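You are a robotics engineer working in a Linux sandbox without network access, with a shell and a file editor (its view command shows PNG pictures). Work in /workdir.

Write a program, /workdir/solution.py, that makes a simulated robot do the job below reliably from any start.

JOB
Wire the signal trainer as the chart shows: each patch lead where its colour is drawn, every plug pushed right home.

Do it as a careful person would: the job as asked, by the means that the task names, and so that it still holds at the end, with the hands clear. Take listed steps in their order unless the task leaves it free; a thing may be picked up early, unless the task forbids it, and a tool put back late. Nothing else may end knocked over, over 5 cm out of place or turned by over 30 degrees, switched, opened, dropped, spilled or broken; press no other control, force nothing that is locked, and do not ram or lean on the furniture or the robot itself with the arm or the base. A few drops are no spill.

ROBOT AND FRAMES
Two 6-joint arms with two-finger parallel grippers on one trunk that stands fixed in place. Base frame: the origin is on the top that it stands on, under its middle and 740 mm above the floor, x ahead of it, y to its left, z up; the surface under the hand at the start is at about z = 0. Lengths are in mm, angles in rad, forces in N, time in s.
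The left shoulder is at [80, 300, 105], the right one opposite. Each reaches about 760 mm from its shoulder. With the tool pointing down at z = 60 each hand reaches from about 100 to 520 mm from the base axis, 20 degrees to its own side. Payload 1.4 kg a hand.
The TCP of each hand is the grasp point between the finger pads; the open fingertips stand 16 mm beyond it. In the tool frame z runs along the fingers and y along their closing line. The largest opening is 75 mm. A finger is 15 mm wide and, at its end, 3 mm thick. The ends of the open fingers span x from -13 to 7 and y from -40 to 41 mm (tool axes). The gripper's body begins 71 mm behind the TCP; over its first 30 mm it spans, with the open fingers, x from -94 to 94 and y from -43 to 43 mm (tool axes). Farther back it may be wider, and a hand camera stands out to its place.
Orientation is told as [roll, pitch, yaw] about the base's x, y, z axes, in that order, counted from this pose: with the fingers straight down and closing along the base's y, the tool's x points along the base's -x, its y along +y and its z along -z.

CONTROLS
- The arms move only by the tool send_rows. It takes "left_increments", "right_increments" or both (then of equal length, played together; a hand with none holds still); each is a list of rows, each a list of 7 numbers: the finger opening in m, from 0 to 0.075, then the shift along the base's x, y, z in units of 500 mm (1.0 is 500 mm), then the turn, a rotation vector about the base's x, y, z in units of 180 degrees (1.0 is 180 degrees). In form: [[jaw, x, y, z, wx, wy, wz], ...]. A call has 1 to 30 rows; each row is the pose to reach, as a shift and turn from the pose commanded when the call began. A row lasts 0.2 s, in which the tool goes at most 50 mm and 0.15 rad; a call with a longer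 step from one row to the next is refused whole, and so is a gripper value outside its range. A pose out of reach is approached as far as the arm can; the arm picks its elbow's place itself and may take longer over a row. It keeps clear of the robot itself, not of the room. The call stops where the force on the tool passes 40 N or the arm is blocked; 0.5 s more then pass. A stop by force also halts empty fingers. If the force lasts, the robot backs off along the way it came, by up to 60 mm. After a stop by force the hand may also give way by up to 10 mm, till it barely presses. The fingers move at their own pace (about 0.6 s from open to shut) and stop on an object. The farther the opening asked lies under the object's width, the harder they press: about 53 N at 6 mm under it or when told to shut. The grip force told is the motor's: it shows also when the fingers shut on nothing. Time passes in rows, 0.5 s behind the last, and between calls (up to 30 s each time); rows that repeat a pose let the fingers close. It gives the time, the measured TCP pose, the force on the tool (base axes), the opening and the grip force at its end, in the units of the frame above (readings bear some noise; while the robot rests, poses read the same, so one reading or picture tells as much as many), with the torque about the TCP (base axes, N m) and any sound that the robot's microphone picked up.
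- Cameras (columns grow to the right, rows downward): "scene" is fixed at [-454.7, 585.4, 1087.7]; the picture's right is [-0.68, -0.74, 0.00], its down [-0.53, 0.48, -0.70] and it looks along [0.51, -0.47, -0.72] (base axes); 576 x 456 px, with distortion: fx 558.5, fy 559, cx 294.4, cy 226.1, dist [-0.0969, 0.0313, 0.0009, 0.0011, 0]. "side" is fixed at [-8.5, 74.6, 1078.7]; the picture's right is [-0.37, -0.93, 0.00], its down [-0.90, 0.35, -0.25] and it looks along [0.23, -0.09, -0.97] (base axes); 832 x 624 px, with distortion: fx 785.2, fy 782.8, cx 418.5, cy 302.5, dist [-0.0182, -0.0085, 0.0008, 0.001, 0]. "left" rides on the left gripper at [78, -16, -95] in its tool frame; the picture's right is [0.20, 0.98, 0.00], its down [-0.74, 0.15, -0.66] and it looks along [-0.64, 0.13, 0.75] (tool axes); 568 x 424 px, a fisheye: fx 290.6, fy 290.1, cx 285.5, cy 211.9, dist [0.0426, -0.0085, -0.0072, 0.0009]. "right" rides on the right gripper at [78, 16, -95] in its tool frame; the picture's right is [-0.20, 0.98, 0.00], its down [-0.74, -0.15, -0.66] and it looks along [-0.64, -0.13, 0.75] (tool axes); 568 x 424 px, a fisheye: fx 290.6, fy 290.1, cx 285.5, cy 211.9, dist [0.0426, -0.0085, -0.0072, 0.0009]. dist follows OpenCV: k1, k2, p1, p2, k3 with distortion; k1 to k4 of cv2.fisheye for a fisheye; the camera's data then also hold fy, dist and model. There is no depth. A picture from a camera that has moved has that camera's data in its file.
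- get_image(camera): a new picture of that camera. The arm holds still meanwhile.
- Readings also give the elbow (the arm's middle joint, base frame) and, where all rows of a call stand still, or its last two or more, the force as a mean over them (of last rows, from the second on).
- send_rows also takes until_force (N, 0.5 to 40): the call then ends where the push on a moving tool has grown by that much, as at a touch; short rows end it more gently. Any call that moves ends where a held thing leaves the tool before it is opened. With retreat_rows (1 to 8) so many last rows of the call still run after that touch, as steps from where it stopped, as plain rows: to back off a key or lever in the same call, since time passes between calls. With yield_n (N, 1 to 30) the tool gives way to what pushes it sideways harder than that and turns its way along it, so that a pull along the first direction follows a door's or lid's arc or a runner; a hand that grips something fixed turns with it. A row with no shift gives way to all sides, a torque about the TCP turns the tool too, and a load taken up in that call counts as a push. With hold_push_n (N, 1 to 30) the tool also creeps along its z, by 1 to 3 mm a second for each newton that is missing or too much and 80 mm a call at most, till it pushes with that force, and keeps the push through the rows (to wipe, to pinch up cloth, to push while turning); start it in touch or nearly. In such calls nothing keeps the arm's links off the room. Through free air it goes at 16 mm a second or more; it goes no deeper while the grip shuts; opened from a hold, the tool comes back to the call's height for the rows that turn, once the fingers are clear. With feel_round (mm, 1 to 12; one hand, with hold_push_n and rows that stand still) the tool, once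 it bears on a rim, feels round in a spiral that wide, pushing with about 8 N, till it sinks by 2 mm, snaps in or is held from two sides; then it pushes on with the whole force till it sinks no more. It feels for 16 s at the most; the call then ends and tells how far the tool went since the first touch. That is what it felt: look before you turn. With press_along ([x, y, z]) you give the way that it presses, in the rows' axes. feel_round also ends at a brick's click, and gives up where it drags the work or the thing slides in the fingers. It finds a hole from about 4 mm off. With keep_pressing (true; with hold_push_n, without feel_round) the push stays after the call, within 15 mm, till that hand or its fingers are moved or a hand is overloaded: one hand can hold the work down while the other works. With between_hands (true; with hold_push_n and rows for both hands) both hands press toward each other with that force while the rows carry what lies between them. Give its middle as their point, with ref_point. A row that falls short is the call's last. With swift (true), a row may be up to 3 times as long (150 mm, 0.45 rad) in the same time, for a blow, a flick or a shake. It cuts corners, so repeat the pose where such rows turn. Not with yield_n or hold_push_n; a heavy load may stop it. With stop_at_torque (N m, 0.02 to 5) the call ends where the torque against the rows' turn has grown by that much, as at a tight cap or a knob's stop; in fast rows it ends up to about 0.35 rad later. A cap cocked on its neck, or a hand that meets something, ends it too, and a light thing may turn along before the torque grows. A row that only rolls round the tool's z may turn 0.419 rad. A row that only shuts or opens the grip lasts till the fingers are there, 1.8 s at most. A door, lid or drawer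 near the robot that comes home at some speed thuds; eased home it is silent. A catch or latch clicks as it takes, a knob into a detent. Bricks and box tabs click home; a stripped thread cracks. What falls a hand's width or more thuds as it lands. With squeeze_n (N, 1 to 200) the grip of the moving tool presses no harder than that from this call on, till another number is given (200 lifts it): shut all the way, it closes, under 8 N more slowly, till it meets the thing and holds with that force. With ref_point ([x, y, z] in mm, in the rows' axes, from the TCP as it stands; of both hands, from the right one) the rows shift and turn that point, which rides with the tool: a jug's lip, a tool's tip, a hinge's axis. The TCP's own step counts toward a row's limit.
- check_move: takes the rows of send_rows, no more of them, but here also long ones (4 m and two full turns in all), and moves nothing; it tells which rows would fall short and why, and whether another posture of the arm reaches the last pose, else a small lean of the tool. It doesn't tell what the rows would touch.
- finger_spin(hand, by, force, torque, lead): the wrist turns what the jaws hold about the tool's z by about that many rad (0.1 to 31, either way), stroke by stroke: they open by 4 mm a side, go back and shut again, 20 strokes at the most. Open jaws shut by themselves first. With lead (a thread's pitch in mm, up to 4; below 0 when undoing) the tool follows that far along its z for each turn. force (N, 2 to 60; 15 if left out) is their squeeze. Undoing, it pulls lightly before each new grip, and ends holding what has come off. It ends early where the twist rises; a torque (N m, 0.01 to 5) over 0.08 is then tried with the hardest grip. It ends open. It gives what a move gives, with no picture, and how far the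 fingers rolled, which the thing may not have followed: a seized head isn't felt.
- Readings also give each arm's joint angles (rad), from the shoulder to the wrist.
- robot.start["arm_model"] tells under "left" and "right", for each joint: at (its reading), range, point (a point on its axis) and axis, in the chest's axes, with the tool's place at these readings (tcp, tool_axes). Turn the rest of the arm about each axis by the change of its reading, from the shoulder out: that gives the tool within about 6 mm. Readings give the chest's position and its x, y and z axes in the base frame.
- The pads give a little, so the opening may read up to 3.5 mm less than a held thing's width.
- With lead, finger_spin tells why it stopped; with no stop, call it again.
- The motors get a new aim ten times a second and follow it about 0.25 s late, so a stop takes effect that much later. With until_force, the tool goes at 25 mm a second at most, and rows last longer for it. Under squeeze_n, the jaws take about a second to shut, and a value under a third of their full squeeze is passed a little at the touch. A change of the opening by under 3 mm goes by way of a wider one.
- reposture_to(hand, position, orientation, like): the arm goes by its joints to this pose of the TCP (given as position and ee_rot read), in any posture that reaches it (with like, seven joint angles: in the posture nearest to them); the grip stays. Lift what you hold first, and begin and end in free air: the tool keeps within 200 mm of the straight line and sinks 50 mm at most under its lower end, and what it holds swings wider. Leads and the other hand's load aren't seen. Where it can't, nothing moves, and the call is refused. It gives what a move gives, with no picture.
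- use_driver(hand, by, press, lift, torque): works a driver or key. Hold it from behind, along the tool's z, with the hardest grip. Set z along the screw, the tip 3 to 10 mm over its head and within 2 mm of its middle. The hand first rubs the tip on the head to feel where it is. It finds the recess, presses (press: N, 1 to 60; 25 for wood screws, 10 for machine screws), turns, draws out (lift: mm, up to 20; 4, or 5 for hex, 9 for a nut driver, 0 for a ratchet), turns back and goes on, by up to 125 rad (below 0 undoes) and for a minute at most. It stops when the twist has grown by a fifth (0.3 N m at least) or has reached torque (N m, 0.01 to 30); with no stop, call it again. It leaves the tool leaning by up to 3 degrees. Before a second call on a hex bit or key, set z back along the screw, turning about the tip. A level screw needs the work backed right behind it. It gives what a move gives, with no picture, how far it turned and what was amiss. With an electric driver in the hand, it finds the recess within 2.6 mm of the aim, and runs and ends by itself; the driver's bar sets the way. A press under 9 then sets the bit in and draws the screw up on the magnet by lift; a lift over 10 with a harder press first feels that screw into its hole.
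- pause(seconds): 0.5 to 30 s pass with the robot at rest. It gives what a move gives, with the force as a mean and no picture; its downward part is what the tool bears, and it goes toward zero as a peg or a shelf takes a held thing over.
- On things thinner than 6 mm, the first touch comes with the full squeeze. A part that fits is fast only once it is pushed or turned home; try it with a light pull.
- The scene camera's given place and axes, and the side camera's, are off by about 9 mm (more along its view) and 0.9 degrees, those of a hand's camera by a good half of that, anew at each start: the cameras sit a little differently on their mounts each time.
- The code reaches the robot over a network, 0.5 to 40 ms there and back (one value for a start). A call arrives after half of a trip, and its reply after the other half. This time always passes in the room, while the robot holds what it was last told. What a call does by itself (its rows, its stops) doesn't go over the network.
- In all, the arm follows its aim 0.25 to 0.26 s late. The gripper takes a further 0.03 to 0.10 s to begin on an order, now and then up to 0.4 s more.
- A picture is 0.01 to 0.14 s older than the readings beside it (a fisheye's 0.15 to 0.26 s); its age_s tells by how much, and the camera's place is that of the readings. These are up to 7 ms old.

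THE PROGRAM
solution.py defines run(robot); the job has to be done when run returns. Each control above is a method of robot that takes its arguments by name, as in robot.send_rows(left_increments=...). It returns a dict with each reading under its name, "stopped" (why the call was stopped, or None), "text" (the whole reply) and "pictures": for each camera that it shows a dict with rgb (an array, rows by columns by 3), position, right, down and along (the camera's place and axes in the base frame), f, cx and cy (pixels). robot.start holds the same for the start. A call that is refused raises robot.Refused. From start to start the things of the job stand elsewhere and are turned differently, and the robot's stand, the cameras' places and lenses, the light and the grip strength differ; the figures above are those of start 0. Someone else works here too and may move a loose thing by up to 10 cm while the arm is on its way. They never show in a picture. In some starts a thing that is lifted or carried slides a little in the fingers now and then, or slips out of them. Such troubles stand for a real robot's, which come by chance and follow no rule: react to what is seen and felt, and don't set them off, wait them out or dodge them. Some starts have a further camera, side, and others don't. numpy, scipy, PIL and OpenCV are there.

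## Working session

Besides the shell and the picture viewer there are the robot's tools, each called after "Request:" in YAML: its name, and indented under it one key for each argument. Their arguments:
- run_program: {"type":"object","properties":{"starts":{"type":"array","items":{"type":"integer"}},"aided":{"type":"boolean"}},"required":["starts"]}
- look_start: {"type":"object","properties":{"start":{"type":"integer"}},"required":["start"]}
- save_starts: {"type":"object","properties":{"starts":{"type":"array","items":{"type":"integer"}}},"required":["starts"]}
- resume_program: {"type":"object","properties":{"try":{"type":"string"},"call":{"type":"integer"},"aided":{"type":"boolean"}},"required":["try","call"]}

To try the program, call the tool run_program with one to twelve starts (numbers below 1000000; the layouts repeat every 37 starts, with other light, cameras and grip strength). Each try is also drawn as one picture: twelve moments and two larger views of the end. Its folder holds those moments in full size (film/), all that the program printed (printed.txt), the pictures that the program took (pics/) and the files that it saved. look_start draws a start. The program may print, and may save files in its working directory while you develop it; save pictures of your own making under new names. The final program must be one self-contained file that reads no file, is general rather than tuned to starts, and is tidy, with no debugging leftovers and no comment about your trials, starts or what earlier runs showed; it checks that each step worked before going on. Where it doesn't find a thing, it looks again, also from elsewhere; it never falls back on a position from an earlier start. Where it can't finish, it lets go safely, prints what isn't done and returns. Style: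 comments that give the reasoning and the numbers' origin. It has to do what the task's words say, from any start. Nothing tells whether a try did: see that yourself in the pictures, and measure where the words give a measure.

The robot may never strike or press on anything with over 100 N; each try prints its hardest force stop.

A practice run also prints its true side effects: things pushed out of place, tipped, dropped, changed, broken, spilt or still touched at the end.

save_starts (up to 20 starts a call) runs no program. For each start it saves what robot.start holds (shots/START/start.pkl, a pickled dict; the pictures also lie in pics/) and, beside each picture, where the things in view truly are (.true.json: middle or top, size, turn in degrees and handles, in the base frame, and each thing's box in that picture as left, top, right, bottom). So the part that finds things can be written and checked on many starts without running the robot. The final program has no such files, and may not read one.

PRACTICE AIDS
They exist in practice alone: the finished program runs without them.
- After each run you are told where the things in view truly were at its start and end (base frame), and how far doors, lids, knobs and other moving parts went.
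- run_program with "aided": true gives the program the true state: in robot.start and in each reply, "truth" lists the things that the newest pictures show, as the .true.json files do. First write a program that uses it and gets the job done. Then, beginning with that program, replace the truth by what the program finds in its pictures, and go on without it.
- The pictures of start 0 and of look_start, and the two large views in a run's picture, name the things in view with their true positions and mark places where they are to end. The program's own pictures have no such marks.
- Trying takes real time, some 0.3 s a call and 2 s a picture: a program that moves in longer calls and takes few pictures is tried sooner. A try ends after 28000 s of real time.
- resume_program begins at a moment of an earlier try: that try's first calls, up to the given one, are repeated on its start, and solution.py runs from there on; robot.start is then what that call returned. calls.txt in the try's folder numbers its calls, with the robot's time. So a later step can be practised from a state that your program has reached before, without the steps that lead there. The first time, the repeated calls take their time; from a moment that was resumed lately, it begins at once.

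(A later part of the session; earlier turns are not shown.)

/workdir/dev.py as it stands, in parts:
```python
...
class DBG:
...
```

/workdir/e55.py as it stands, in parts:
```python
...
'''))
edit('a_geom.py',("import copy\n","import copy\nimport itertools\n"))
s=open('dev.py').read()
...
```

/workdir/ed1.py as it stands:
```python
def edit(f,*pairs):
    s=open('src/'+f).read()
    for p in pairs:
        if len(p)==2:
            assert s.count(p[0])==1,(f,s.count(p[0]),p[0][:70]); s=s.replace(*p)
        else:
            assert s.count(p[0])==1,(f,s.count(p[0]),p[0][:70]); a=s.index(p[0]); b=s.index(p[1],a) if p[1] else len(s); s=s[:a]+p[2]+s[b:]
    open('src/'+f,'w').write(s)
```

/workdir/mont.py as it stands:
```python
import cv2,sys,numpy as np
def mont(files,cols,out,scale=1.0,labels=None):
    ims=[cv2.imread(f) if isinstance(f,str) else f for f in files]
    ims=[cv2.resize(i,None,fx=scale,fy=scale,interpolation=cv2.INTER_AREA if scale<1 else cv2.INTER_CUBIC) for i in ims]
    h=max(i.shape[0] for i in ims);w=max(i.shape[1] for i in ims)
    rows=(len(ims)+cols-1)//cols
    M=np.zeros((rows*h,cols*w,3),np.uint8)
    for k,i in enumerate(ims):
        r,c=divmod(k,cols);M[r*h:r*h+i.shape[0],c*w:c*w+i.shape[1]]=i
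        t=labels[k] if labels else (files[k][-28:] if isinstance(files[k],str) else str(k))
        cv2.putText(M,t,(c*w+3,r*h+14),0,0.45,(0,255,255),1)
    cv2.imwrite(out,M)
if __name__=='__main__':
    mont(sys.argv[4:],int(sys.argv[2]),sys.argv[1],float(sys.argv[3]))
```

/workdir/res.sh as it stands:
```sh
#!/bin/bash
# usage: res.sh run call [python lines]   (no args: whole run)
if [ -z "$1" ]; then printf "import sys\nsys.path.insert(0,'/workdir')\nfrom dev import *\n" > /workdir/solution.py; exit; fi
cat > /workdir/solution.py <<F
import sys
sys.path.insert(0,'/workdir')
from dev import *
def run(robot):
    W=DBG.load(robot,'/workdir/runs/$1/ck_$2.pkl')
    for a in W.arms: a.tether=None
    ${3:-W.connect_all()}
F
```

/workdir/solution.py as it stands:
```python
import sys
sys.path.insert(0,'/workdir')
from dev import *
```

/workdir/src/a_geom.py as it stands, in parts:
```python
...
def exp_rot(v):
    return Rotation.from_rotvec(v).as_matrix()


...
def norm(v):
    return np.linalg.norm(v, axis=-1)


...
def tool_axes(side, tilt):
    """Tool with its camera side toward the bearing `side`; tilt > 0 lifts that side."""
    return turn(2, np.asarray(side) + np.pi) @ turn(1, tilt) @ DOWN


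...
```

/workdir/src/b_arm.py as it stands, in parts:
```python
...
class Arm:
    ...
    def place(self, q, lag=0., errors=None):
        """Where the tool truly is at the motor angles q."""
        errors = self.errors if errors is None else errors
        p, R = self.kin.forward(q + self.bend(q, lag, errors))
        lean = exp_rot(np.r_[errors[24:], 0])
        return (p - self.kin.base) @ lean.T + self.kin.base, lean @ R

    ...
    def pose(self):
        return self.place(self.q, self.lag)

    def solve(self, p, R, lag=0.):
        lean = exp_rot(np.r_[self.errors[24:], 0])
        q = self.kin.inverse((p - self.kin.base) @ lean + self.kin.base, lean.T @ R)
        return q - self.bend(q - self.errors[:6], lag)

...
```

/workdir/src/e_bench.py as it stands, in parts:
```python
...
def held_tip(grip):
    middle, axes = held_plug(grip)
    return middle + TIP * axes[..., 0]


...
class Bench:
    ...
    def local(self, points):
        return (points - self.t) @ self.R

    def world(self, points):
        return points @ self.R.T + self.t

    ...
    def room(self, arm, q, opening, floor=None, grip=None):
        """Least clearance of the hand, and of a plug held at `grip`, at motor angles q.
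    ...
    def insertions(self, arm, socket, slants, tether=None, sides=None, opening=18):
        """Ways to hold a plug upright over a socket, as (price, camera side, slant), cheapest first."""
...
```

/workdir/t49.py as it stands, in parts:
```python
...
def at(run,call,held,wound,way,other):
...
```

```bash
cd /workdir && cat src/e_bench.py
```

```text
# ---------------------------------------------------------------- what the hands must keep clear of

CHART_LEAN, CHART_HALF_WIDTH, CHART_HEIGHT = 30.5 * DEG, 214., 270.
PAD = np.array([1., 0., 11.])       # middle of the fingertips' pads, in the tool frame
PIN = TIP - HALF_BODY[0]
OPENINGS = 28., 20.                 # around a plug: with 8 mm to spare a side, or 4 mm in a crowd
SHUT = 6.                           # fingers hide least when nearly shut; a cable still slips through
GRIP_BACK = 5.                      # gripped so far behind its middle, a plug ends well between the pads


def held_plug(grip):
    """Middle and axes, in the tool frame, of a plug held at grip = (x, y, z, slant)."""
    return grip[..., :3], turn(1, grip[..., 3] - np.pi / 2)


def held_tip(grip):
    middle, axes = held_plug(grip)
    return middle + TIP * axes[..., 0]


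def turned(grip, slant):
    """The grips after turning to these slants; the plug turns about a point 10 mm behind its middle."""
    return np.c_[grip[:3] + 10 * vec(np.sin(slant) - np.sin(grip[3]), 0, np.cos(slant) - np.cos(grip[3])), slant]


def finger_rear(z):
    return np.interp(-z, [-16, 35, 58], [-5, -48, -96])


def finger_shape(opening):
    """One finger as measured from pictures: (level, front and rear, inner and outer face, xyz)."""
    z = np.linspace(16, -58, 11)[:, None]
    up = (16 - z) / 74
    x = np.c_[7 + 0 * z, finger_rear(z)]
    return np.stack([vec(x, opening / 2, z), vec(x, opening / 2 + 3 + np.c_[24 * up ** 1.5, 10 * up], z)], 2)


def past_fingers(eye, points, opening):
    """1 for points (tool frame) that the hand's camera sees past the nearer finger, 0 for others."""
    part = np.maximum((np.sign(eye[1]) * opening / 2 - points[..., 1]) / (eye[1] - points[..., 1]), 0)
    x, _, z = np.moveaxis(points + part[..., None] * (eye - points), -1, 0)
    return ramp(np.maximum(x - 7, z - 16), -1, 1)


def hand_spheres(opening, camera):
    """The hand as spheres (x, y, z, radius); their margin grows with the distance from the fingertips."""
    spheres = []
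    for front, rear in finger_shape(opening)[:, :, 1]:
        ring, radius = [front, rear, rear * [1, -1, 1], front * [1, -1, 1], front], (16 - front[2]) / 12
        for a, b in zip(ring, ring[1:]):
            spheres += [(*point, radius) for point in np.linspace(a, b, int(norm(b - a) / (7 + 2 * radius)) + 2)[1:]]
    spheres += [(x, y, z, 14) for x in (-88, -44, 0) for y in (-38, 0, 38) for z in (-72, -95)]
    spheres += [(-44, 0, -130, 40), (*camera + [4, 0, -5], 21)]
    spheres += [(x, camera[1] * x / 80, -101, 12) for x in (25, 45, 65)]
    return np.array(spheres)


def tip_drop(R, opening):
    """How far the lowest corner of the fingertips lies under the TCP."""
    return -(R[..., 2, :] @ vec(*combos([-5, 7], [-3 - opening / 2, 3 + opening / 2], 16)).T).min(-1)


def open_sight(view, margin=7):
    """1 where a hand camera's picture shows the room, 0 where it shows the hand or the lens's rim."""
    lens, hidden = view.at(*view.arm.camera()), np.zeros(view.rgb.shape[:2], np.uint8)
    for side in (1, -1):
        uv = lens.project(finger_shape(view.width) * [1, side, 1])
        for level in range(len(uv) - 1):
            cv2.fillConvexPoly(hidden, cv2.convexHull(uv[level:level + 2].reshape(-1, 2).astype(np.int32)), 1)
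    rail = lens.project(vec(7, np.linspace(-70, 70, 9), -65))
    cv2.fillPoly(hidden, [np.vstack([rail, rail[::-1] + [0, 300]]).astype(np.int32)], 1)
    hidden[norm(np.indices(hidden.shape).T - view.centre[::-1]).T > 1.07 * view.focal[0]] = 1
    return 1 - cv2.dilate(hidden, np.ones((2 * margin + 1,) * 2)).astype(np.float32)


def box_distance(points, low, high):
    over = np.maximum(low - points, points - high)
    return norm(np.maximum(over, 0)) + np.minimum(over.max(-1), 0)


def post_distance(points, xy, radius, top):
    return np.maximum(norm(points[..., :2] - xy) - radius, points[..., 2] - top)


class Tether:
    """The cable of a held plug, wound about the fingers as about a drum.

    It leaves them on the side away from the pin (`way`) and runs to `anchor`: the seated other
    plug if `fixed`, else where the rest of the lead lies.
    """
    LENGTH, DRUM = 320., 38.

    def __init__(self, arm, q, way, anchor, fixed):
        self.kin, self.anchor, self.fixed = arm.kin, anchor, fixed
        self.exit = np.pi * (way < 0)
        self.bearing = 0.
        wound = self.along(q[None])[1][0]
        self.bearing = wrap(wound) + q[0] - q[5] + self.exit

    def along(self, q):
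        """The anchor's bearing, the winding and the spare length at postures (last axis but one)."""
        p, R = self.kin.forward(q)
        to = self.anchor - p - R @ [-25, 0, -25]
        bearings = np.unwrap(np.insert(bearing(to), 0, self.bearing, -1))[..., 1:]
        wound = bearings - (q[..., 0] - q[..., 5]) - self.exit
        flat = norm(to[..., :2]) + self.DRUM * np.maximum(abs(wound) - 70 * DEG, 0)
        # The bends behind the two plugs take about 45 mm.
        return bearings, wound, self.LENGTH - 45 - np.hypot(flat, to[..., 2]) * self.fixed

    def after(self, q):
        moved = copy.copy(self)
        moved.bearing = self.along(q)[0][-1]
        return moved

    def cost(self, q):
        _, wound, spare = self.along(q)
        # Wound by more than half a turn, a fixed cable pulls hard enough to turn the plug in the fingers.
        return (3 * np.maximum(abs(wound) / (130 * DEG) - 1, 0) ** 2 + 5 * np.maximum(1 - spare / 80, 0) ** 2
                + self.fixed * np.maximum(abs(wound) - np.pi, 0) * 6).max(-1)


Grasp = collections.namedtuple('Grasp', 'cost p R grip opening')


class Bench:
    """Where the trainer, the chart and the table's edges are, and which sockets are filled."""

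    def __init__(self, arms):
        self.arms = arms
        self.t, self.yaw = np.zeros(3), 0.
        self.chart = None               # foot of the chart's face: (middle, yaw)
        self.edges = []                 # (outward normal, offset): walls may stand at the table's edges
        self.seated = {}                # socket: colour
        self.twists = {}                # socket: bearing of a side of its plug, in the trainer's frame
        self.random, self.restless = np.random.default_rng(0), 0.

    def whim(self, n):
        """Random surcharges, so that what has failed is not tried the same way again."""
        return self.restless * self.random.random(n)

    @property
    def R(self):
        return turn(2, self.yaw)

    def local(self, points):
        return (points - self.t) @ self.R

    def world(self, points):
        return points @ self.R.T + self.t

    def floor(self, points):
        """Height of the surface under points: the panel or the table."""
        return TOP * (box_distance(self.local(points) * [1, 1, 0] + UP, *CASE) < 0)

    def clearance(self, points, floor=0.):
        """Distance of points from everything above the `floor`, which is the table or the panel."""
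        local = self.local(points)
        gaps = [post_distance(points, (0, 0), 55, 2000)]        # the pole of the cameras
        gaps += [box_distance(local, *CASE)] * (floor < TOP)
        gaps += [post_distance(local, xy, 12, TOP + 25) for xy in KNOBS]
        gaps += [post_distance(local, SOCKETS[i, :2], 8, TOP + 38) for i in self.seated]
        for arm in self.arms:
            gaps += [post_distance(points, arm.kin.base[:2], 50, 150),
                     box_distance(points - arm.kin.base, [-38, -102, -20], [38, 102, 15])]
        if self.chart is None:          # until it is found, it may stand anywhere behind the trainer
            behind, half_width = local - [55, 0, 0], 330
        else:
            behind, half_width = (points - self.chart[0]) @ turn(2, self.chart[1]), CHART_HALF_WIDTH
        gaps += [behind @ [-np.cos(CHART_LEAN), 0, np.sin(CHART_LEAN)]]
        gaps[-1] = np.maximum.reduce([gaps[-1], abs(behind[..., 1]) - half_width, behind[..., 2] - CHART_HEIGHT])
        gaps += [offset - points @ normal for normal, offset in self.edges]
        return np.minimum.reduce(gaps)

    def shown(self, eye, points):
        """Whether points lie in the open, with nothing known between them and the eye."""
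        way = points[:, None] + np.arange(0, 130, 8)[:, None] * unit(eye - points)[:, None]
        return (self.clearance(way).min(1) > 1) & (unit(eye - points)[:, 2] > .45)

    def thicket(self, points):
        """0 to 1: whether seated leads may arch up to these points; they stand 100 to 145 mm high."""
        beside = box_distance(self.local(points) * [1, 1, 0] + UP, *CASE)
        return bool(self.seated) * ramp(beside, 70, 30) * ramp(points[..., 2], 150, 120)

    def room(self, arm, q, opening, floor=None, grip=None):
        """Least clearance of the hand, and of a plug held at `grip`, at motor angles q.

        The fingertips may touch the `floor`, if one is given.
        """
        spheres = hand_spheres(opening, arm.mount.t)
        if grip is not None:
            spheres = np.vstack([spheres, np.r_[held_tip(grip), 3], np.r_[(held_tip(grip) + grip[:3]) / 2, 7]])
        q = q + arm.bend(q)
        (p, R), joints = arm.kin.forward(q), arm.kin.joints(q)
        points = p[..., None, :] + spheres[:, :3] @ inv(R)
        # The motor of the wrist's second joint stands out from the wrist centre.
        motor = apply(turn(2, q[..., 0]) @ turn(1, arm.kin.plane(q)[1]), [70, 0, 0])[..., None, :]
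        points = np.concatenate([points, joints[..., 3:, :], joints[..., 3:, :] + motor], -2)
        radii = np.r_[spheres[:, 3], 42, 45]
        height = points[..., 2] + (0 if floor is None else np.r_[ramp(spheres[:, 2], -30, 0) * 20, 0, 0] - floor)
        shoulder, upper = joints[..., :1, :], joints[..., 1:2, :] - joints[..., :1, :]
        along = np.clip(((points - shoulder) * upper).sum(-1) / (upper * upper).sum(-1), 0, 1)
        own_arm = norm(points - shoulder - along[..., None] * upper) - 45
        return (np.minimum.reduce([self.clearance(points, floor or 0), height, own_arm]) - radii).min(-1)

    def cost(self, arm, q, opening, wanted=10., floor=None, tether=None):
        """Price of passing through the postures q (last axis but one): infinite if impossible."""
        margin = arm.kin.margin(q).min(-1)
        cost = np.full(margin.shape, np.inf)
        possible = margin > .035
        if possible.any():
            room = self.room(arm, q[possible], opening, floor).min(-1)
            cost[possible] = np.where(room < 0, np.inf, 2 * ramp(room, wanted, 0) ** 2
                                      + ramp(margin[possible], .2, .035) ** 2)
        return cost + (tether.cost(q) if tether else 0)

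    # ------------------------------------------------------------ choosing poses

    def viewpoints(self, arm, target, distances, lowest, tilts=(-40, -25, -10, 5, 15)):
        """Postures in which the target shows just ahead of the fingers, and their prices."""
        side, tilt, distance = combos(bearing(arm.kin.base - target) + np.arange(-100, 101, 20) * DEG,
                                      np.array(tilts) * DEG, distances)
        R = tool_axes(side, tilt)
        p = target - apply(R, arm.mount.t + distance[:, None] * unit(vec(-.35, -arm.mount.t[1] / 200, 1)))
        q = arm.solve(p, R)
        cost = self.cost(arm, q[:, None], arm.jaw, wanted=40) + np.where(p[:, 2] < lowest, np.inf, 0)
        return q, cost + ramp(-tilt, -.2, .7) ** 2 + 3 * self.thicket(p + R @ PAD)

    def straddles(self, arm, plug, opening, along, way, lean, roll, skew):
        """Poses of the open fingers about a plug, `along` mm ahead of its middle, and their prices."""
        pose = plug.pose
        R = turn(2, pose[3] + skew) @ turn(0, roll) @ tool_axes((way < 0) * np.pi, way * lean)
        # The fingertips go down to the floor, unless the plug hangs well above it.
        spot = pose[:3] + along * plug_axes(pose)[:, 0]
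        height = max(plug.floor, spot[2] - 13) + tip_drop(R, 12)
        p = spot - R[:, :, 0] - R[:, :, 2] * ((spot[2] - R[:, 2, 0] - height) / R[:, 2, 2])[:, None]
        q = arm.solve(p[:, None] + np.array([0, 30])[:, None] * UP, R[:, None])
        tips = vec(*combos([-5, 1, 7], np.outer([-1, 1], np.linspace(min(10, opening / 2), opening / 2 + 4, 4)), 13))
        return p, R, (self.cost(arm, q, opening, floor=plug.floor) + self.whim(len(p))
                      + 25 * plug.clutter(p[:, None] + tips @ inv(R)).mean(1))

    def grasps(self, arm, plug, opening):
        """Ways to take a plug so that it can be turned upright, cheapest first.

        The slant is the pin's angle from the fingers' direction toward the camera side. The
        hand leans over the plug's cable end if it can, so that little turning is left to do.
        """
        pose, wide = plug.pose, opening > 24
        way, lean, roll, skew = combos([1, -1], np.r_[-30:10:10, 10:41:5] * DEG, np.arange(-20, 21, 10) * DEG,
                                       np.array([-30, -15, 0, 15, 30] if wide else [0]) * DEG)
        p, R, cost = self.straddles(arm, plug, opening, -GRIP_BACK, way, lean, roll, skew)
        grip = np.c_[apply(inv(R), pose[:3] - p) * [1, 0, 1], way * (np.pi / 2 - pose[4] - lean)]
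        cost += (ramp(abs(grip[:, 3]), 55 * DEG, 110 * DEG) * 4 + (roll / (13 * DEG)) ** 2
                 + (skew / (16 * DEG)) ** 2 + 1.5 * (not wide))
        cost[lean > np.where(way > 0, 31, 41) * DEG] = np.inf       # the fingers' sloping edge limits this
        return [Grasp(cost[i], p[i], R[i], grip[i], opening) for i in np.argsort(cost) if cost[i] < np.inf]

    def any_grasp(self, arm, plug):
        """The best way to get hold of a hemmed-in plug by its sleeve or its body."""
        way, lean, roll, skew = combos([1, -1], *[np.arange(-n, n + 1, 15) * DEG for n in (30, 30, 45)])
        found = []
        for along, opening, surcharge in ((-19, 20, 1), (-19, 13, 2.5), (-7, 28, 0), (-7, 20, 1.5), (-7, 15, 4),
                                          (7, 28, .3), (7, 20, 1.8), (7, 15, 4)):
            p, R, cost = self.straddles(arm, plug, opening, along, way, lean, roll, skew)
            cost += surcharge + (lean / .6) ** 2 + (roll / .4) ** 2 + (skew * 20 / opening / .45) ** 2
            found.append(Grasp(cost.min(), p[cost.argmin()], R[cost.argmin()], None, opening))
        return min(found, key=lambda grasp: grasp.cost)

    def crowding(self, points, clutter, takers):
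        """Price of leaving a plug on the points (last axis but one), for one of these arms to take it."""
        crowd = clutter(points[..., None, :] + 18 * heading(np.arange(4) * np.pi / 2)).mean((-1, -2))
        reach = np.min([abs(norm(points.mean(-2) - arm.kin.base) - 330) for arm in takers], 0)
        return 8 * ramp(self.clearance(points).min(-1), 65, 0) + 10 * crowd + 10 * ramp(reach, 110, 250)

    def clearings(self, arm, plug, grasp, anchor, takers):
        """Where to lay down a plug so that it is easy to take, as (price, p, R, its pose there)."""
        at = plug.pose[:3]
        x, y, yaw = combos(np.arange(-240, 241, 20.), np.arange(-240, 241, 20.), np.arange(-60, 61, 30) * DEG)
        spots = at + vec(x, y, -plug.floor)
        along = spots[:, None] + np.array([-40, -15, 10, 35])[:, None] * heading(plug.pose[3] + yaw)[:, None]
        # The cable comes from the anchor and turns the plug round unless the pin points away from it.
        against = 1 - (unit(spots - anchor) * heading(plug.pose[3] + yaw)).sum(-1)
        cost = (self.crowding(along, plug.clutter, takers) + norm(spots - at) / 80 + abs(yaw)
                + against + 10 * ramp(norm(spots - anchor), 200, 280) + self.whim(len(spots)))
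        best = np.argsort(np.where(norm(spots - at) > 30, cost, np.inf))[:150]
        p, R = spots[best] + apply(turn(2, yaw[best]), grasp.p - at), turn(2, yaw[best]) @ grasp.R
        cost = cost[best] + self.cost(arm, arm.solve(p, R)[:, None], grasp.opening, 20., 0.)
        found = []
        for i in np.argsort(cost)[:10]:
            laid = plug._replace(pose=np.r_[spots[best[i], :2], 6, plug.pose[3] + yaw[best[i]], 0, 0], floor=0., sure=False)
            then = min([again.cost for taker in takers for again in self.grasps(taker, laid, OPENINGS[0])[:1]] + [15])
            found.append((cost[i] + then, p[i], R[i], laid))
        return sorted((way for way in found if way[0] < np.inf), key=lambda way: way[0])

    def open_spot(self, arm, socket, clutter, takers):
        """A free place on the table that an arm reaches, within a lead's length of a socket."""
        hole = self.world(SOCKETS[socket]) * [1, 1, 0]
        spots = hole + grid(-260, 261, -260, 261, 20.).reshape(-1, 3)
        around = spots[:, None] + 30 * heading(np.arange(6) * np.pi / 3) + 6 * UP
        return spots[np.argmin(self.crowding(around, clutter, takers) + self.crowding(around, clutter, [arm])
                               + 20 * ramp(norm(spots - hole), 190, 270) + self.whim(len(spots)))]

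    def over(self, arm, spot, heights, near):
        """The easiest posture that holds the hand over a spot at one of these heights, the first preferred."""
        side, tilt, rank = combos(np.arange(12) * np.pi / 6, np.arange(-75, 76, 15) * DEG, np.arange(len(heights)))
        q = arm.solve(spot * [1, 1, 0] + np.array(heights)[rank, None] * UP, tool_axes(side, tilt))
        cost = self.cost(arm, q[:, None], 12, 30.) + 2 * rank + norm((q - near)[:, 3:])
        if cost.min() == np.inf:
            raise Setback('the hand cannot be held over a free place')
        return q[cost.argmin()]

    def pivots(self, arm, grip, goal, near, tether):
        """Ways to turn a held plug to the slant `goal` against a wall of the trainer.

        The pin's tip creeps up the wall while the hand swings up and in: first till the plug is
        nearly upright, then tilting. Returns (price, direction of the push, p, R, grips) along it.
        """
        walls = ([(x, s * CASE[1, 1], -s * np.pi / 2) for s in (1, -1) for x in np.linspace(-112, 22, 6)]
                 + [(CASE[0, 0], y, 0.) for y in np.linspace(-126, 126, 9)])
        wall, skew, dip = combos(np.arange(len(walls)), np.array([-20, 0, 20]) * DEG, np.array([35, 42, 50]) * DEG)
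        x, y, push = np.array(walls)[wall].T
        spot, push = self.world(vec(x, y, 0)), push + self.yaw + skew
        way, part = 1 if grip[3] > goal else -1, np.linspace(0, 1, 9)
        last = way * 10 * DEG - goal
        first = way * np.minimum(np.pi / 2 - dip - way * grip[3], way * last)
        R = tool_axes(push[:, None] + (way < 0) * np.pi, first[:, None] + ramp(part, .35, 1) * (last - first[:, None]))
        grips = turned(grip, grip[3] + part * (goal - grip[3]))
        p = (spot - 2 * heading(push))[:, None] + (TOP - 22 + 9 * part)[:, None] * UP - apply(R, held_tip(grips))
        cost = (self.cost(arm, arm.solve(p[:, ::2], R[:, ::2]), 12, wanted=6, tether=tether) + (norm(spot - near) / 140) ** 2
                + abs(skew) * 2 + ramp(dip, 50 * DEG, 35 * DEG) ** 2 + self.whim(len(p)))
        return [(cost[i], heading(push[i]), p[i], R[i], grips) for i in np.argsort(cost)[:8] if cost[i] < np.inf]

    def insertions(self, arm, socket, slants, tether=None, sides=None, opening=18):
        """Ways to hold a plug upright over a socket, as (price, camera side, slant), cheapest first."""
        hole = self.world(SOCKETS[socket])
        side, slant = combos(bearing(arm.kin.base - hole) + np.arange(-120, 121, 10) * DEG if sides is None else sides, slants)
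        R = tool_axes(side, -slant)
        p = hole - R @ PAD + TIP * UP
        q = arm.solve(p[:, None] + np.array([-PIN + 4, 25])[:, None] * UP, R[:, None])
        cost = (self.cost(arm, q, opening, 15., tether=tether) + ((slant - 21 * DEG) / (12 * DEG)) ** 2
                + .1 * q[:, 0, 5] ** 2 + self.whim(len(p)))
        return [(cost[i], side[i], slant[i]) for i in np.argsort(cost) if cost[i] < np.inf]

    def slant_for(self, arm, socket):
        """The best slant for an arm at a socket, such that 5 degrees more or less will do as well; or None."""
        ways = self.insertions(arm, socket, np.arange(5, 36, 5) * DEG)
        slants = {round(slant / DEG) for _, _, slant in ways}
        return next((slant for _, _, slant in ways if {round(slant / DEG) + d for d in (-5, 5)} <= slants), None)


def panel_white(views):
    """A camera's colour cast, from the brighter half of the white panel (views in its frame)."""
    spots = grid(-110, 25, -130, 130, 5., TOP)
    paper = np.concatenate([sample(v.rgb, v.project(spots)) for v in views]).reshape(-1, 3).astype(float)
    paper = np.median(paper[paper.sum(1) >= np.median(paper.sum(1))], 0) + 1
    return paper / paper.mean()


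def find_edges(views):
    """Straight ends of the table's green top near the trainer, as (normal, offset) in its frame."""
    spots = grid(-480, 421, -520, 521, 5.)
    table, seen = np.zeros((2,) + spots.shape[:2], bool)
    for view in views:
        rgb = smooth(sample(view.rgb, view.project(spots)) / panel_white([view]), .7)
        shows = rgb.min(-1) > 0
        green = norm(rgb / (rgb.sum(-1, keepdims=True) + 1e-9) - TABLE_HUE) < .025
        table |= ndimage.binary_opening(green, np.ones((7, 7)))
        seen |= shows
    edges = []
    for side in (0, np.pi / 2, -np.pi / 2) if table.sum() > 2000 else ():
        normals = heading(side + np.arange(-15, 15.1, .5) * DEG)
        reach = np.sort(spots[table] @ normals.T, 0)
        i = reach[-150:].var(0).argmin()        # the true edge has most of the table right along it
        beyond = spots @ normals[i] - reach[-60, i]
        if (seen & (beyond > 20) & (beyond < 30)).sum() > 200:
            edges.append((normals[i], reach[-60, i]))
    return edges
```

```bash
cd /workdir && cat src/g_setup.py
```

```text
# ---------------------------------------------------------------- getting to know the place

class Setback(Exception):
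    """A step did not work; the job goes on with a new look."""


class Lost(Setback):
    """A loose plug cannot be seen, or not be reached."""


class Workplace:
    """The arms, what they know of the bench, and their ways through free air."""
    LEG = 80.                           # mm between checks for a cable that has caught the hand

    def __init__(self, robot):
        self.robot = robot
        self.arms = [Arm(robot, hand) for hand in ('left', 'right')]
        self.bench = Bench(self.arms)
        self.workers = []               # arms that reach the trainer
        self.active = None
        self.wiring = {}                # colour: its two sockets
        self.edges = []                 # the table's, in the trainer's frame
        self.recent = collections.deque(maxlen=10)      # the latest views
        self.shaken = False             # whether the trainer may have been moved

    def look(self, arm):
        view = arm.look()
        view.sight = open_sight(view)
        self.recent.append(view)
        DBG.look(self, view)  #DBG
        return view

    def lifted(self, arm, q, height):
        """Motor angles from q straight up to `height`."""
        p, R = arm.place(q)
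        return np.vstack([q, arm.reach(vec(p[0], p[1], np.arange(height, p[2] + 2, -20)[::-1]), R)])

    def way(self, arm, goal, lowest):
        """Motor angles up, across and down to `goal`, on the lowest way that is clear.

        The joints swing the hand out toward the chart, so the way across may have to be bent inward.
        """
        heights, ways = (0, 110, 140, 170, 210), []
        line = np.linspace(arm.pose[0], arm.place(goal)[0], 12)
        if norm(line[-1] - line[0]) > 50 and self.bench.floor(line).any():
            # The empty hand goes over the cables' arches; a held lead would drag its other end along.
            heights = (165, 210, 135) if self.bench.seated and arm.jaw else (135, 170, 210)
        for height, inward in sorted(itertools.product(heights, (0, 40, 80, 140)),
                                     key=lambda way: heights.index(way[0]) + way[1] / 50):
            up, down = (self.lifted(arm, q, max(height, lowest)) for q in (arm.q, goal))
            across = np.linspace(up[-1], down[-1], 25)[1:-1]
            if inward:
                (p, R), bow = arm.place(across), np.sin(np.arange(1, 24) * np.pi / 24) ** .6
                across = arm.reach(p - inward * bow[:, None] * heading(bearing(p - arm.kin.base)), R)
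            path = np.vstack([up[-1], across, down[::-1]])      # straight up is always the way out
            room = self.bench.room(arm, path, max(arm.jaw, 12), 0., arm.held)
            spare = (room - np.minimum(12, np.linspace(room[0], room[-1], len(room)) - 3)).min()
            if arm.tether:
                spare = min(spare, arm.tether.along(np.vstack([up, path]))[2].min() / 3 - 3)
            ways.append((spare, np.vstack([up[1:], across[2::3] if inward else across[:0], down[::-1]])))
            if spare >= 0:
                DBG.say('travel', arm.hand, 'way', height, inward, 'to', self.bench.local(arm.place(goal)[0]))  #DBG
                return ways[-1][1]
        spare, path = max(ways, key=lambda way: way[0])
        DBG.say('travel', arm.hand, 'spare', round(spare), 'to', self.bench.local(arm.place(goal)[0]))  #DBG
        if spare < -10:
            raise Setback('no clear way for the %s arm' % arm.hand)
        return path

    def advance(self, arm, path, hold=1):
        """Follows a path leg by leg; returns the number of legs left undone.

        A cable that catches the hand bends the soft wrist long before the force stops the arm,
        and before the trainer slides. The hand then goes back along that leg.
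        """
        path = np.vstack([arm.q, path])
        steps = norm(np.diff(arm.kin.forward(path)[0], axis=0)) + 40 * norm(np.diff(path[:, 3:], axis=0))
        length = np.r_[0, np.cumsum(steps + 1e-6)]
        legs = int(length[-1] / self.LEG) + 1 if self.bench.seated or not arm.jaw else 1
        for left in range(legs, 0, -1):
            begin, end = length[-1] * (1 - np.array([left, left - 1]) / legs)
            marks = np.r_[begin, length[(length > begin + 3) & (length < end - 3)], end]
            leg = np.array([np.interp(marks, length, q) for q in path.T]).T
            stopped = arm.follow(leg[1:], hold=hold * (left == 1), touching=left > 1)
            if stopped and 'held thing' in stopped and arm.width > 9.5:     # the plug only settled in the grip
                stopped = arm.follow(leg[-1:], hold=hold)
            if stopped or arm.held_back(.06 if left > 1 else .12):
                DBG.snag(self, arm, left, legs)  #DBG
                arm.follow(leg[max(norm(leg - arm.q).argmin() - 1, 0)::-1])
                self.shaken = True
                return left
        return 0

    def unhook(self, arm, attempt):
        """Tries to shed a cable that has caught the empty hand.

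        Nearer to the panel the cable is slack. There the hand rises upright, or dips its camera
        and backs away, or spins one way or the other.
        """
        p, R = arm.pose
        spot, side, arm.jaw = (p + self.bench.world(MIDDLE)) * [.5, .5, 0], bearing(R[:, 0]), 40.
        back, height, tilt = np.array([[(0, 150, 0), (0, 260, 0)], [(0, 170, -55), (90, 170, -55)],
                                       [(0, 190, 0)] * 2, [(0, 190, 0)] * 2][attempt]).T
        path = arm.reach(spot - back[:, None] * heading(side) + height[:, None] * UP, tool_axes(side, tilt * DEG))
        path[:, 5] = arm.q[5] + wrap(path[:, 5] - arm.q[5]) + np.array([0, (0, 0, 2.6, -2.6)[attempt]])
        path = arm.kin.limited(path)
        DBG.say('== UNHOOK', attempt)  #DBG
        with contextlib.suppress(Setback):
            if not self.advance(arm, self.way(arm, path[0], 0)) and self.bench.room(arm, np.linspace(*path, 9), 40).min() > 0:
                self.advance(arm, path[1:])

    def travel(self, arm, goal, lowest=0., hold=1):
        """Takes an arm to the motor angles `goal`, with the other one out of its way."""
        if self.active not in (None, arm):
            self.park(self.active)
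        self.active, jaw = arm, arm.jaw
        for attempt in range(5):
            left = self.advance(arm, self.way(arm, goal, lowest), hold)
            if not left:
                return
            if left == 1 or not jaw or attempt == 4:    # something is in the way, or a held lead is caught
                raise Setback('the %s arm was held up on its way' % arm.hand)
            self.unhook(arm, attempt)
            arm.jaw = jaw

    def park(self, arm):
        """Folds an arm back over its own side of the table."""
        self.active = arm
        for yaw, lean in ((.15, -.45), (.6, -.3), (.15, -.2)):
            with contextlib.suppress(Setback):
                self.travel(arm, np.array([yaw * np.sign(arm.kin.base[1]), lean, 1.85, 1.15, np.pi / 2, 0]), 170)
                self.active = None
                return
        raise Setback('the %s arm does not come clear' % arm.hand)

    def look_at(self, arm, target, distances=(190, 230), lowest=120., unlike=(), near=None, **options):
        """A picture of the target from a direction unlike that of the given views, in a posture
        near the given one; None if it is out of reach."""
        q, cost = self.bench.viewpoints(arm, target, distances, lowest, **options)
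        p, R = arm.place(q)
        cost += .15 * norm(q - arm.q) if near is None else .6 * norm(q - near)
        for view in unlike:
            cost += 3 * ramp(norm(unit(p + R @ arm.mount.t - target) - unit(view.t - target)), .55, 0)
        for i in np.argsort(cost)[:3]:
            with contextlib.suppress(Setback):
                if cost[i] < np.inf:
                    self.travel(arm, q[i], lowest, hold=2)
                    return self.look(arm)
        return None

    # ------------------------------------------------------------ trainer and arms

    def place_trainer(self, x, y, yaw):
        """The table's edges were seen from the trainer, so they get better with its place."""
        bench = self.bench
        bench.t, bench.yaw = vec(x, y, 0), yaw
        bench.edges = [(bench.R @ normal, offset + bench.t @ bench.R @ normal) for normal, offset in self.edges]

    def find_trainer(self, pictures):
        """Roughly, from the pictures of the fixed cameras."""
        views = [View(picture) for picture in pictures]
        fits = [search_panel(view, (120, 640, -760, 560), 2., np.arange(-40, 41, 1.5) * DEG) for view in views]
        if max(fits)[0] < 4.5:          # of 14 sockets; clutter reaches about 3
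            raise Setback('the trainer was not found')
        self.edges = find_edges([view.within(vec(x, y, 0), turn(2, yaw))
                                 for view, (score, x, y, yaw) in zip(views, fits) if score > 4.5])
        self.place_trainer(*max(fits)[1:])

    def locate_trainer(self):
        """Looks whether the trainer still stands where it did; two views must agree that it does not."""
        bench, views = self.bench, []
        arm = self.active if self.active in self.workers else self.workers[-1]
        places, arm.jaw = [np.r_[bench.world(MIDDLE)[:2], bench.yaw]], SHUT
        for _ in range(4):
            view = self.look_at(arm, bench.world(MIDDLE), (230, 270), 165, unlike=views)
            views += [view] if view else []
            placed = view and self.print.register(self.print.search(view.within(bench.t, bench.R)))
            if placed:
                R = view.R @ placed.R.T
                place = np.r_[(view.t + R @ (MIDDLE - placed.t))[:2], bearing(R[:, 0])]
                # The calibration is good to about 2 mm and 0.5 degrees.
                agree = [i for i, other in enumerate(places) if norm((place - other) / [4, 4, 1.3 * DEG]) < 1]
                DBG.say('trainer', (place - places[0]) / [1, 1, DEG], agree)  #DBG
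                if agree and agree[0]:
                    x, y, bench.yaw = (place + places[agree[0]]) / 2
                    bench.t = (vec(x, y, 0) - bench.R @ MIDDLE) * [1, 1, 0]
                if agree:
                    break
                places.append(place)
        self.shaken = False

    def calibrate(self, sightings):
        """Fits the arms' errors and the trainer's place to the sockets seen in many views."""
        bench, n = self.bench, len(SPREAD)
        arms = [arm for arm in self.arms if any(view.arm is arm for view, _ in sightings)]
        data = []
        for arm in arms:
            views, found = zip(*[s for s in sightings if s[0].arm is arm])
            data.append((np.array([v.q for v in views]), np.array([v.lag for v in views]),
                         np.repeat(np.arange(len(views)), [len(f) for f in found]),
                         SOCKETS[[i for f in found for i in f]], np.array([uv for f in found for uv in f.values()])))

        def misfits(x):
            for k, (arm, (q, lag, index, sockets, pixels)) in enumerate(zip(arms, data)):
                errors = USUAL + SPREAD * x[3 + n * k:][:n]
                (p, R), (t, M) = arm.place(q, lag, errors), arm.camera(errors)
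                points = sockets @ turn(2, x[2]).T + vec(x[0], x[1], 0)
                yield arm.mount.lens(apply(inv(R @ M)[index], points - (p + R @ t)[index])) - pixels
        x = np.concatenate([bench.t[:2], [bench.yaw]] + [(arm.errors - USUAL) / SPREAD for arm in arms])
        # The sockets of one view share its error, so each counts as if it were 2 px uncertain.
        x = least_squares(lambda x: np.r_[np.vstack(list(misfits(x))).ravel() / 2, x[3:]], x,
                          x_scale=np.r_[10, 10, .03, np.ones(len(x) - 3)]).x
        self.place_trainer(*x[:3])
        for k, arm in enumerate(arms):
            arm.errors = USUAL + SPREAD * x[3 + n * k:][:n]
        return np.concatenate([np.sqrt(np.bincount(d[2], norm(e) ** 2) / np.bincount(d[2]))
                               for d, e in zip(data, misfits(x))])

    def refreshed(self, view):
        """A view placed anew by the latest calibration."""
        placed = view.arm.view(view.picture, view.q, view.lag)
        placed.sight, placed.width = view.sight, view.width
        return placed

    def tour(self):
        """Looks at the panel from postures as unlike as possible; returns the views."""
        bench, sightings, views = self.bench, [], []
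        self.workers = [arm for arm in self.arms if norm(bench.world(CASE.mean(0)) - arm.kin.base) < 560]
        for arm in sorted(self.workers, key=lambda arm: norm(bench.t - arm.kin.base)):
            visited, good, arm.jaw = [], 0, SHUT
            while good < 10 and len(visited) < 18:
                # The first view keeps well away, as the trainer's place may be 40 mm off until then.
                options = [bench.viewpoints(arm, bench.world(vec(x, y, TOP)), (170, 210, 250), 120 if good > 2 else 165)
                           for x in (-70, -20) for y in (-60, 0, 60)]
                q, cost = (np.concatenate(part) for part in zip(*options))
                if visited:
                    cost -= 5 * norm((q[:, None] - visited) * [1.5, 1, 1, 1, 1.3, .6]).min(1) * min(1, .3 + .25 * good)
                if cost.min() == np.inf:
                    break
                visited.append(q[cost.argmin()])
                try:
                    self.travel(arm, visited[-1], 140, hold=2)
                except Setback:
                    continue
                views.append(self.look(arm))
                found = find_collars(views[-1].within(bench.t, bench.R), 40 if good > 2 else 110)
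                DBG.say('tour', arm.hand, len(found))  #DBG
                if len(found) >= 6:
                    good += 1
                    sightings.append((views[-1], found))
                    errors = self.calibrate(sightings)
            if good < 6:
                self.workers.remove(arm)
        if not self.workers:
            raise Setback('the hand cameras did not get to see the panel')
        if np.median(errors) > 2 or errors.max() > 6:   # px; a sound fit leaves under 1
            raise Setback('the trainer did not stay in its place')
        DBG.say('calibrated', errors, bench.t, bench.yaw / DEG, [a.errors * np.r_[[1e3] * 18, 1, 1, 1, [1e3] * 5] for a in self.workers])  #DBG
        placed = [resect(self.refreshed(view).within(bench.t, bench.R), SOCKETS[list(found)],
                         np.array(list(found.values())), .7, 4., .015) for view, found in sightings]
        for arm in self.workers:
            arm.white = panel_white([view for view in placed if view.arm is arm])
        self.print = Print(placed)
        return [self.refreshed(view) for view in views]

    def study_chart(self):
        """Looks at the chart from several sides, until two views place it and it is plain to read."""
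        bench, views, sights = self.bench, [], []
        for attempt in range(10):
            target = bench.world(vec(190, (0, 60, -60)[attempt % 3], CHART_MIDDLE - 15))
            arm = self.active if self.active in self.workers and attempt < 5 else self.workers[attempt % len(self.workers)]
            view = self.look_at(arm, target, (260, 300, 340), 150, unlike=views, tilts=(-75, -60, -45))
            if view:
                views.append(view)
                pose, contrast = find_chart(bench, view)
                DBG.say('chart', contrast)  #DBG
                if contrast > .38:      # a true fit gives 0.4 to 0.6
                    sights.append((pose, view))
            wiring = read_chart(sights) if len(sights) > (attempt < 5) else None
            if wiring:
                self.wiring, bench.chart = wiring, chart_foot(sights)
                DBG.say('chart', bench.local(bench.chart[0]), (bench.chart[1] - bench.yaw) / DEG, self.wiring)  #DBG
                return
        raise Setback('the chart could not be read')

    def prepare(self):
        """Finds the trainer, calibrates the arms on it and reads the chart; returns the views of the panel.

        If that fails, the arms are folded back, as they may hide the trainer, and all is done anew.
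        """
        pictures = {k: v for k, v in self.robot.start['pictures'].items() if k in ('scene', 'side')}
        self.bench.t = vec(900, 0, 0)   # out of the way until it is found
        for attempt in range(3):
            try:
                self.find_trainer(pictures.values())
                views = self.tour()
                self.study_chart()
                return views
            except Setback as setback:
                DBG.say('SETBACK', setback)  #DBG
                if attempt == 2:
                    raise
            for arm in self.arms:
                arm.errors = USUAL.copy()
                with contextlib.suppress(Setback):
                    self.park(arm)
            pictures = {k: self.robot.get_image(camera=k)['pictures'][k] for k in pictures}
```

```bash
cd /workdir && python3 - <<'E'
from ed1 import edit
edit('a_geom.py',("""    return Rotation.from_rotvec(v).as_matrix()
""","""    \"\"\"Rotation matrices for any array of rotation vectors.\"\"\"
    cross, angle = np.cross(np.eye(3), np.asarray(v, float)[..., None, :]), norm(v)[..., None, None] / np.pi
    return np.eye(3) + np.sinc(angle) * cross + np.sinc(angle / 2) ** 2 / 2 * cross @ cross
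"""))
E
python3 -c "
from dev import *
v=np.random.randn(5,3); print(abs(exp_rot(v)-Rotation.from_rotvec(v).as_matrix()).max(), exp_rot(np.zeros(3)), exp_rot(np.zeros((0,4,3))).shape, exp_rot([0,0,1.]))
"; cat t45.py; cat t49.py; time python3 t45.py 2>&1 | tail -20
```

```text
3.3306690738754696e-16 [[1. 0. 0.]
 [0. 1. 0.]
 [0. 0. 1.]] (0, 4, 3, 3) [[ 0.5 -0.8  0. ]
 [ 0.8  0.5  0. ]
 [ 0.   0.   1. ]]
from mock import *
W,M=mocked('036_start13',291,13); b=W.bench; print(b.seated); arm=W.workers[0]
import traceback
def T(name,f):
    t=time.time(); n=DBG.robot.n; t0=M.t
    try: r=f()
    except Setback as e: r=e
    print(name,repr(r)[:80],'calls',DBG.robot.n-n,'sim %.0f cpu %.1f'%(M.t-t0,time.time()-t))
W.colour='yellow'
T('locate',W.locate_trainer)
T('examine',lambda:W.examine({3:'yellow'})); b.seated[3]='yellow'
for k in range(4): T('unhook',lambda:W.unhook(arm,k))
M.heard='snap'
T('reseat',lambda:W.reseat(3)); T('recover',W.recover); b.seated.pop(3,None)
W.examine=lambda s:[]
T('rehang',lambda:W.rehang('yellow')); T('recover',W.recover)
W.colour='red'; T('connect',lambda:W.connect('red')); T('recover',W.recover); T('finish',W.finish)
from dev import *
def at(run,call,held,wound,way,other):
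    cks=[int(f.split('_')[-1][:-4]) for f in glob.glob(f'runs/{run}/ck_*.pkl')]
    W=load_ck(f'runs/{run}/ck_{max(c for c in cks if c<=call)}.pkl')
    v=[r for r in records('runs/'+run) if r[1]=='view' and r[0]<=call][-1][2]
    arm=[a for a in W.arms if a.hand==v.hand][0]; arm.q,arm.lag=v.q,v.lag; arm.jaw=0.; W.active=arm
    if held is not None:
        arm.held=np.r_[held[:3],held[3]*DEG]
        T=Tether(arm,arm.q,way,W.bench.world(SOCKETS[other])+45*UP,True); w=T.along(arm.q[None])[1][0]
        T.bearing+=2*np.pi*round((wound*DEG-w)/2/np.pi); arm.tether=T
    return W,arm
if __name__=='__main__':
  for run,call,held,wound,way,other,socket in (('037_start5',297,[8.8,.5,20.1,17],138,-1,8,3),('037_start25',853,[7.1,-.3,14.8,13],155,-1,9,6)):
    W,arm=at(run,call,held,wound,way,other,); b=W.bench
    print('q',arm.q*100,'range',arm.kin.range.T*100,arm.tether.along(arm.q[None])[1]/DEG)
    for c,side,_ in b.insertions(arm,socket,arm.held[3:],arm.tether)[:4]:
        R=tool_axes(side,-arm.held[3]); p=b.world(SOCKETS[socket])+20*UP-R@held_tip(arm.held); goal=arm.solve(p,R)
        up,down=(W.lifted(arm,q,140,0) for q in (arm.q,goal)); path=np.vstack([up,np.linspace(up[-1],down[-1],8),down[::-1],goal])
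        print('cost %.1f'%c,'goal',goal*100); print(' room',b.room(arm,path,12,0.,arm.held).round()); print(' spare',arm.tether.along(path)[2].round(),(arm.tether.along(path)[1]/DEG).round()[[0,-1]])
{11: 'green', 2: 'green', 8: 'yellow', 3: 'yellow'}
locate None calls 13 sim 14 cpu 1.6
examine [] calls 9 sim 11 cpu 0.3
unhook None calls 4 sim 5 cpu 0.0
unhook None calls 4 sim 5 cpu 0.0
unhook None calls 4 sim 7 cpu 0.0
unhook None calls 4 sim 8 cpu 0.0
reseat Setback('the plug turned in the fingers') calls 15 sim 23 cpu 0.7
recover None calls 10 sim 12 cpu 1.6
rehang Setback('the plug turned in the fingers') calls 36 sim 31 cpu 2.2
recover None calls 7 sim 8 cpu 1.8
connect Lost('no loose red plug was found') calls 71 sim 73 cpu 6.9
recover None calls 3 sim 2 cpu 0.0
Not done: the red plug is not in 24 V; the red plug is not in SENSOR +; the yellow plug is not in OUT 1; the yellow plug is not in MOTOR +; the blue plug is not in COM 1; the blue plug is not in MOTOR -; the white plug is not in OUT 3; the white plug is not in LAMP +; the black plug is not in COM 2; the black plug is not in LAMP -
finish None calls 4 sim 5 cpu 0.0
real	0m15.890s
user	0m15.626s
sys	0m0.465s
```

```bash
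cd /workdir && cat > t52.py <<'E'
from t49 import *
DBG.say=staticmethod(lambda *a:print('   ',*a))
for run,call,held,wound,way,other,socket in (('037_start5',297,[8.8,.5,20.1,17],138,-1,8,3),('037_start25',853,[7.1,-.3,14.8,13],155,-1,9,6)):
    W,arm=at(run,call,held,wound,way,other,); b=W.bench
    for c,side,_ in b.insertions(arm,socket,arm.held[3:],arm.tether)[:1]:
        R=tool_axes(side,-arm.held[3]); p=b.world(SOCKETS[socket])+20*UP-R@held_tip(arm.held); goal=arm.solve(p,R)
        try:
            path=W.way(arm,goal,140); print(b.local(arm.place(path)[0]).round()); print(b.room(arm,path,12,0.,arm.held).round())
        except Setback as e: print(e)
W,arm=at('037_start0',342,None,0,0,0); arm.jaw=6.
print(arm.hand,W.bench.local(arm.pose[0]))
path=W.way(arm,np.array([.15*np.sign(arm.kin.base[1]), -.45, 1.85, 1.15, np.pi / 2, 0]),170); print(W.bench.local(arm.place(path)[0]).round())
E
python3 t52.py; sed -i 's/^CAP=.*/CAP=420/' dev.py; ./res.sh
```

```text
    travel left spare -2 to [ -0.3  14.9 122.8]
[[ -7. 199. 110.]
 [ -7. 199. 130.]
 [ -7. 199. 150.]
 [ -7. 199. 170.]
 [ -7. 199. 190.]
 [ -7. 199. 210.]
 [ -9.  28. 171.]
 [ -8.  25. 161.]
 [ -7.  25. 146.]
 [ -8.  25. 127.]
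 [ -0.  15. 130.]
 [ -0.  15. 123.]]
[51. 59. 68. 78. 86. 99. 26. 16. 12. 10. 22. 16.]
    travel right way 170 0 to [  3.5 -88.3 117. ]
[[-52. 195. 110.]
 [-52. 195. 130.]
 [-52. 195. 150.]
 [-52. 195. 170.]
 [  4. -88. 170.]
 [  4. -88. 150.]
 [  4. -88. 130.]
 [  4. -88. 117.]]
[38. 47. 56. 68. 69. 49. 29. 16.]
left [-3.9 12.  73.9]
    travel left way 165 0 to [-70.5 381.3 228.3]
[[ -3.  12.  90.]
 [ -3.  12. 110.]
 [ -3.  12. 130.]
 [ -3.  12. 150.]
 [ -3.  12. 170.]
 [-70. 381. 228.]]
```

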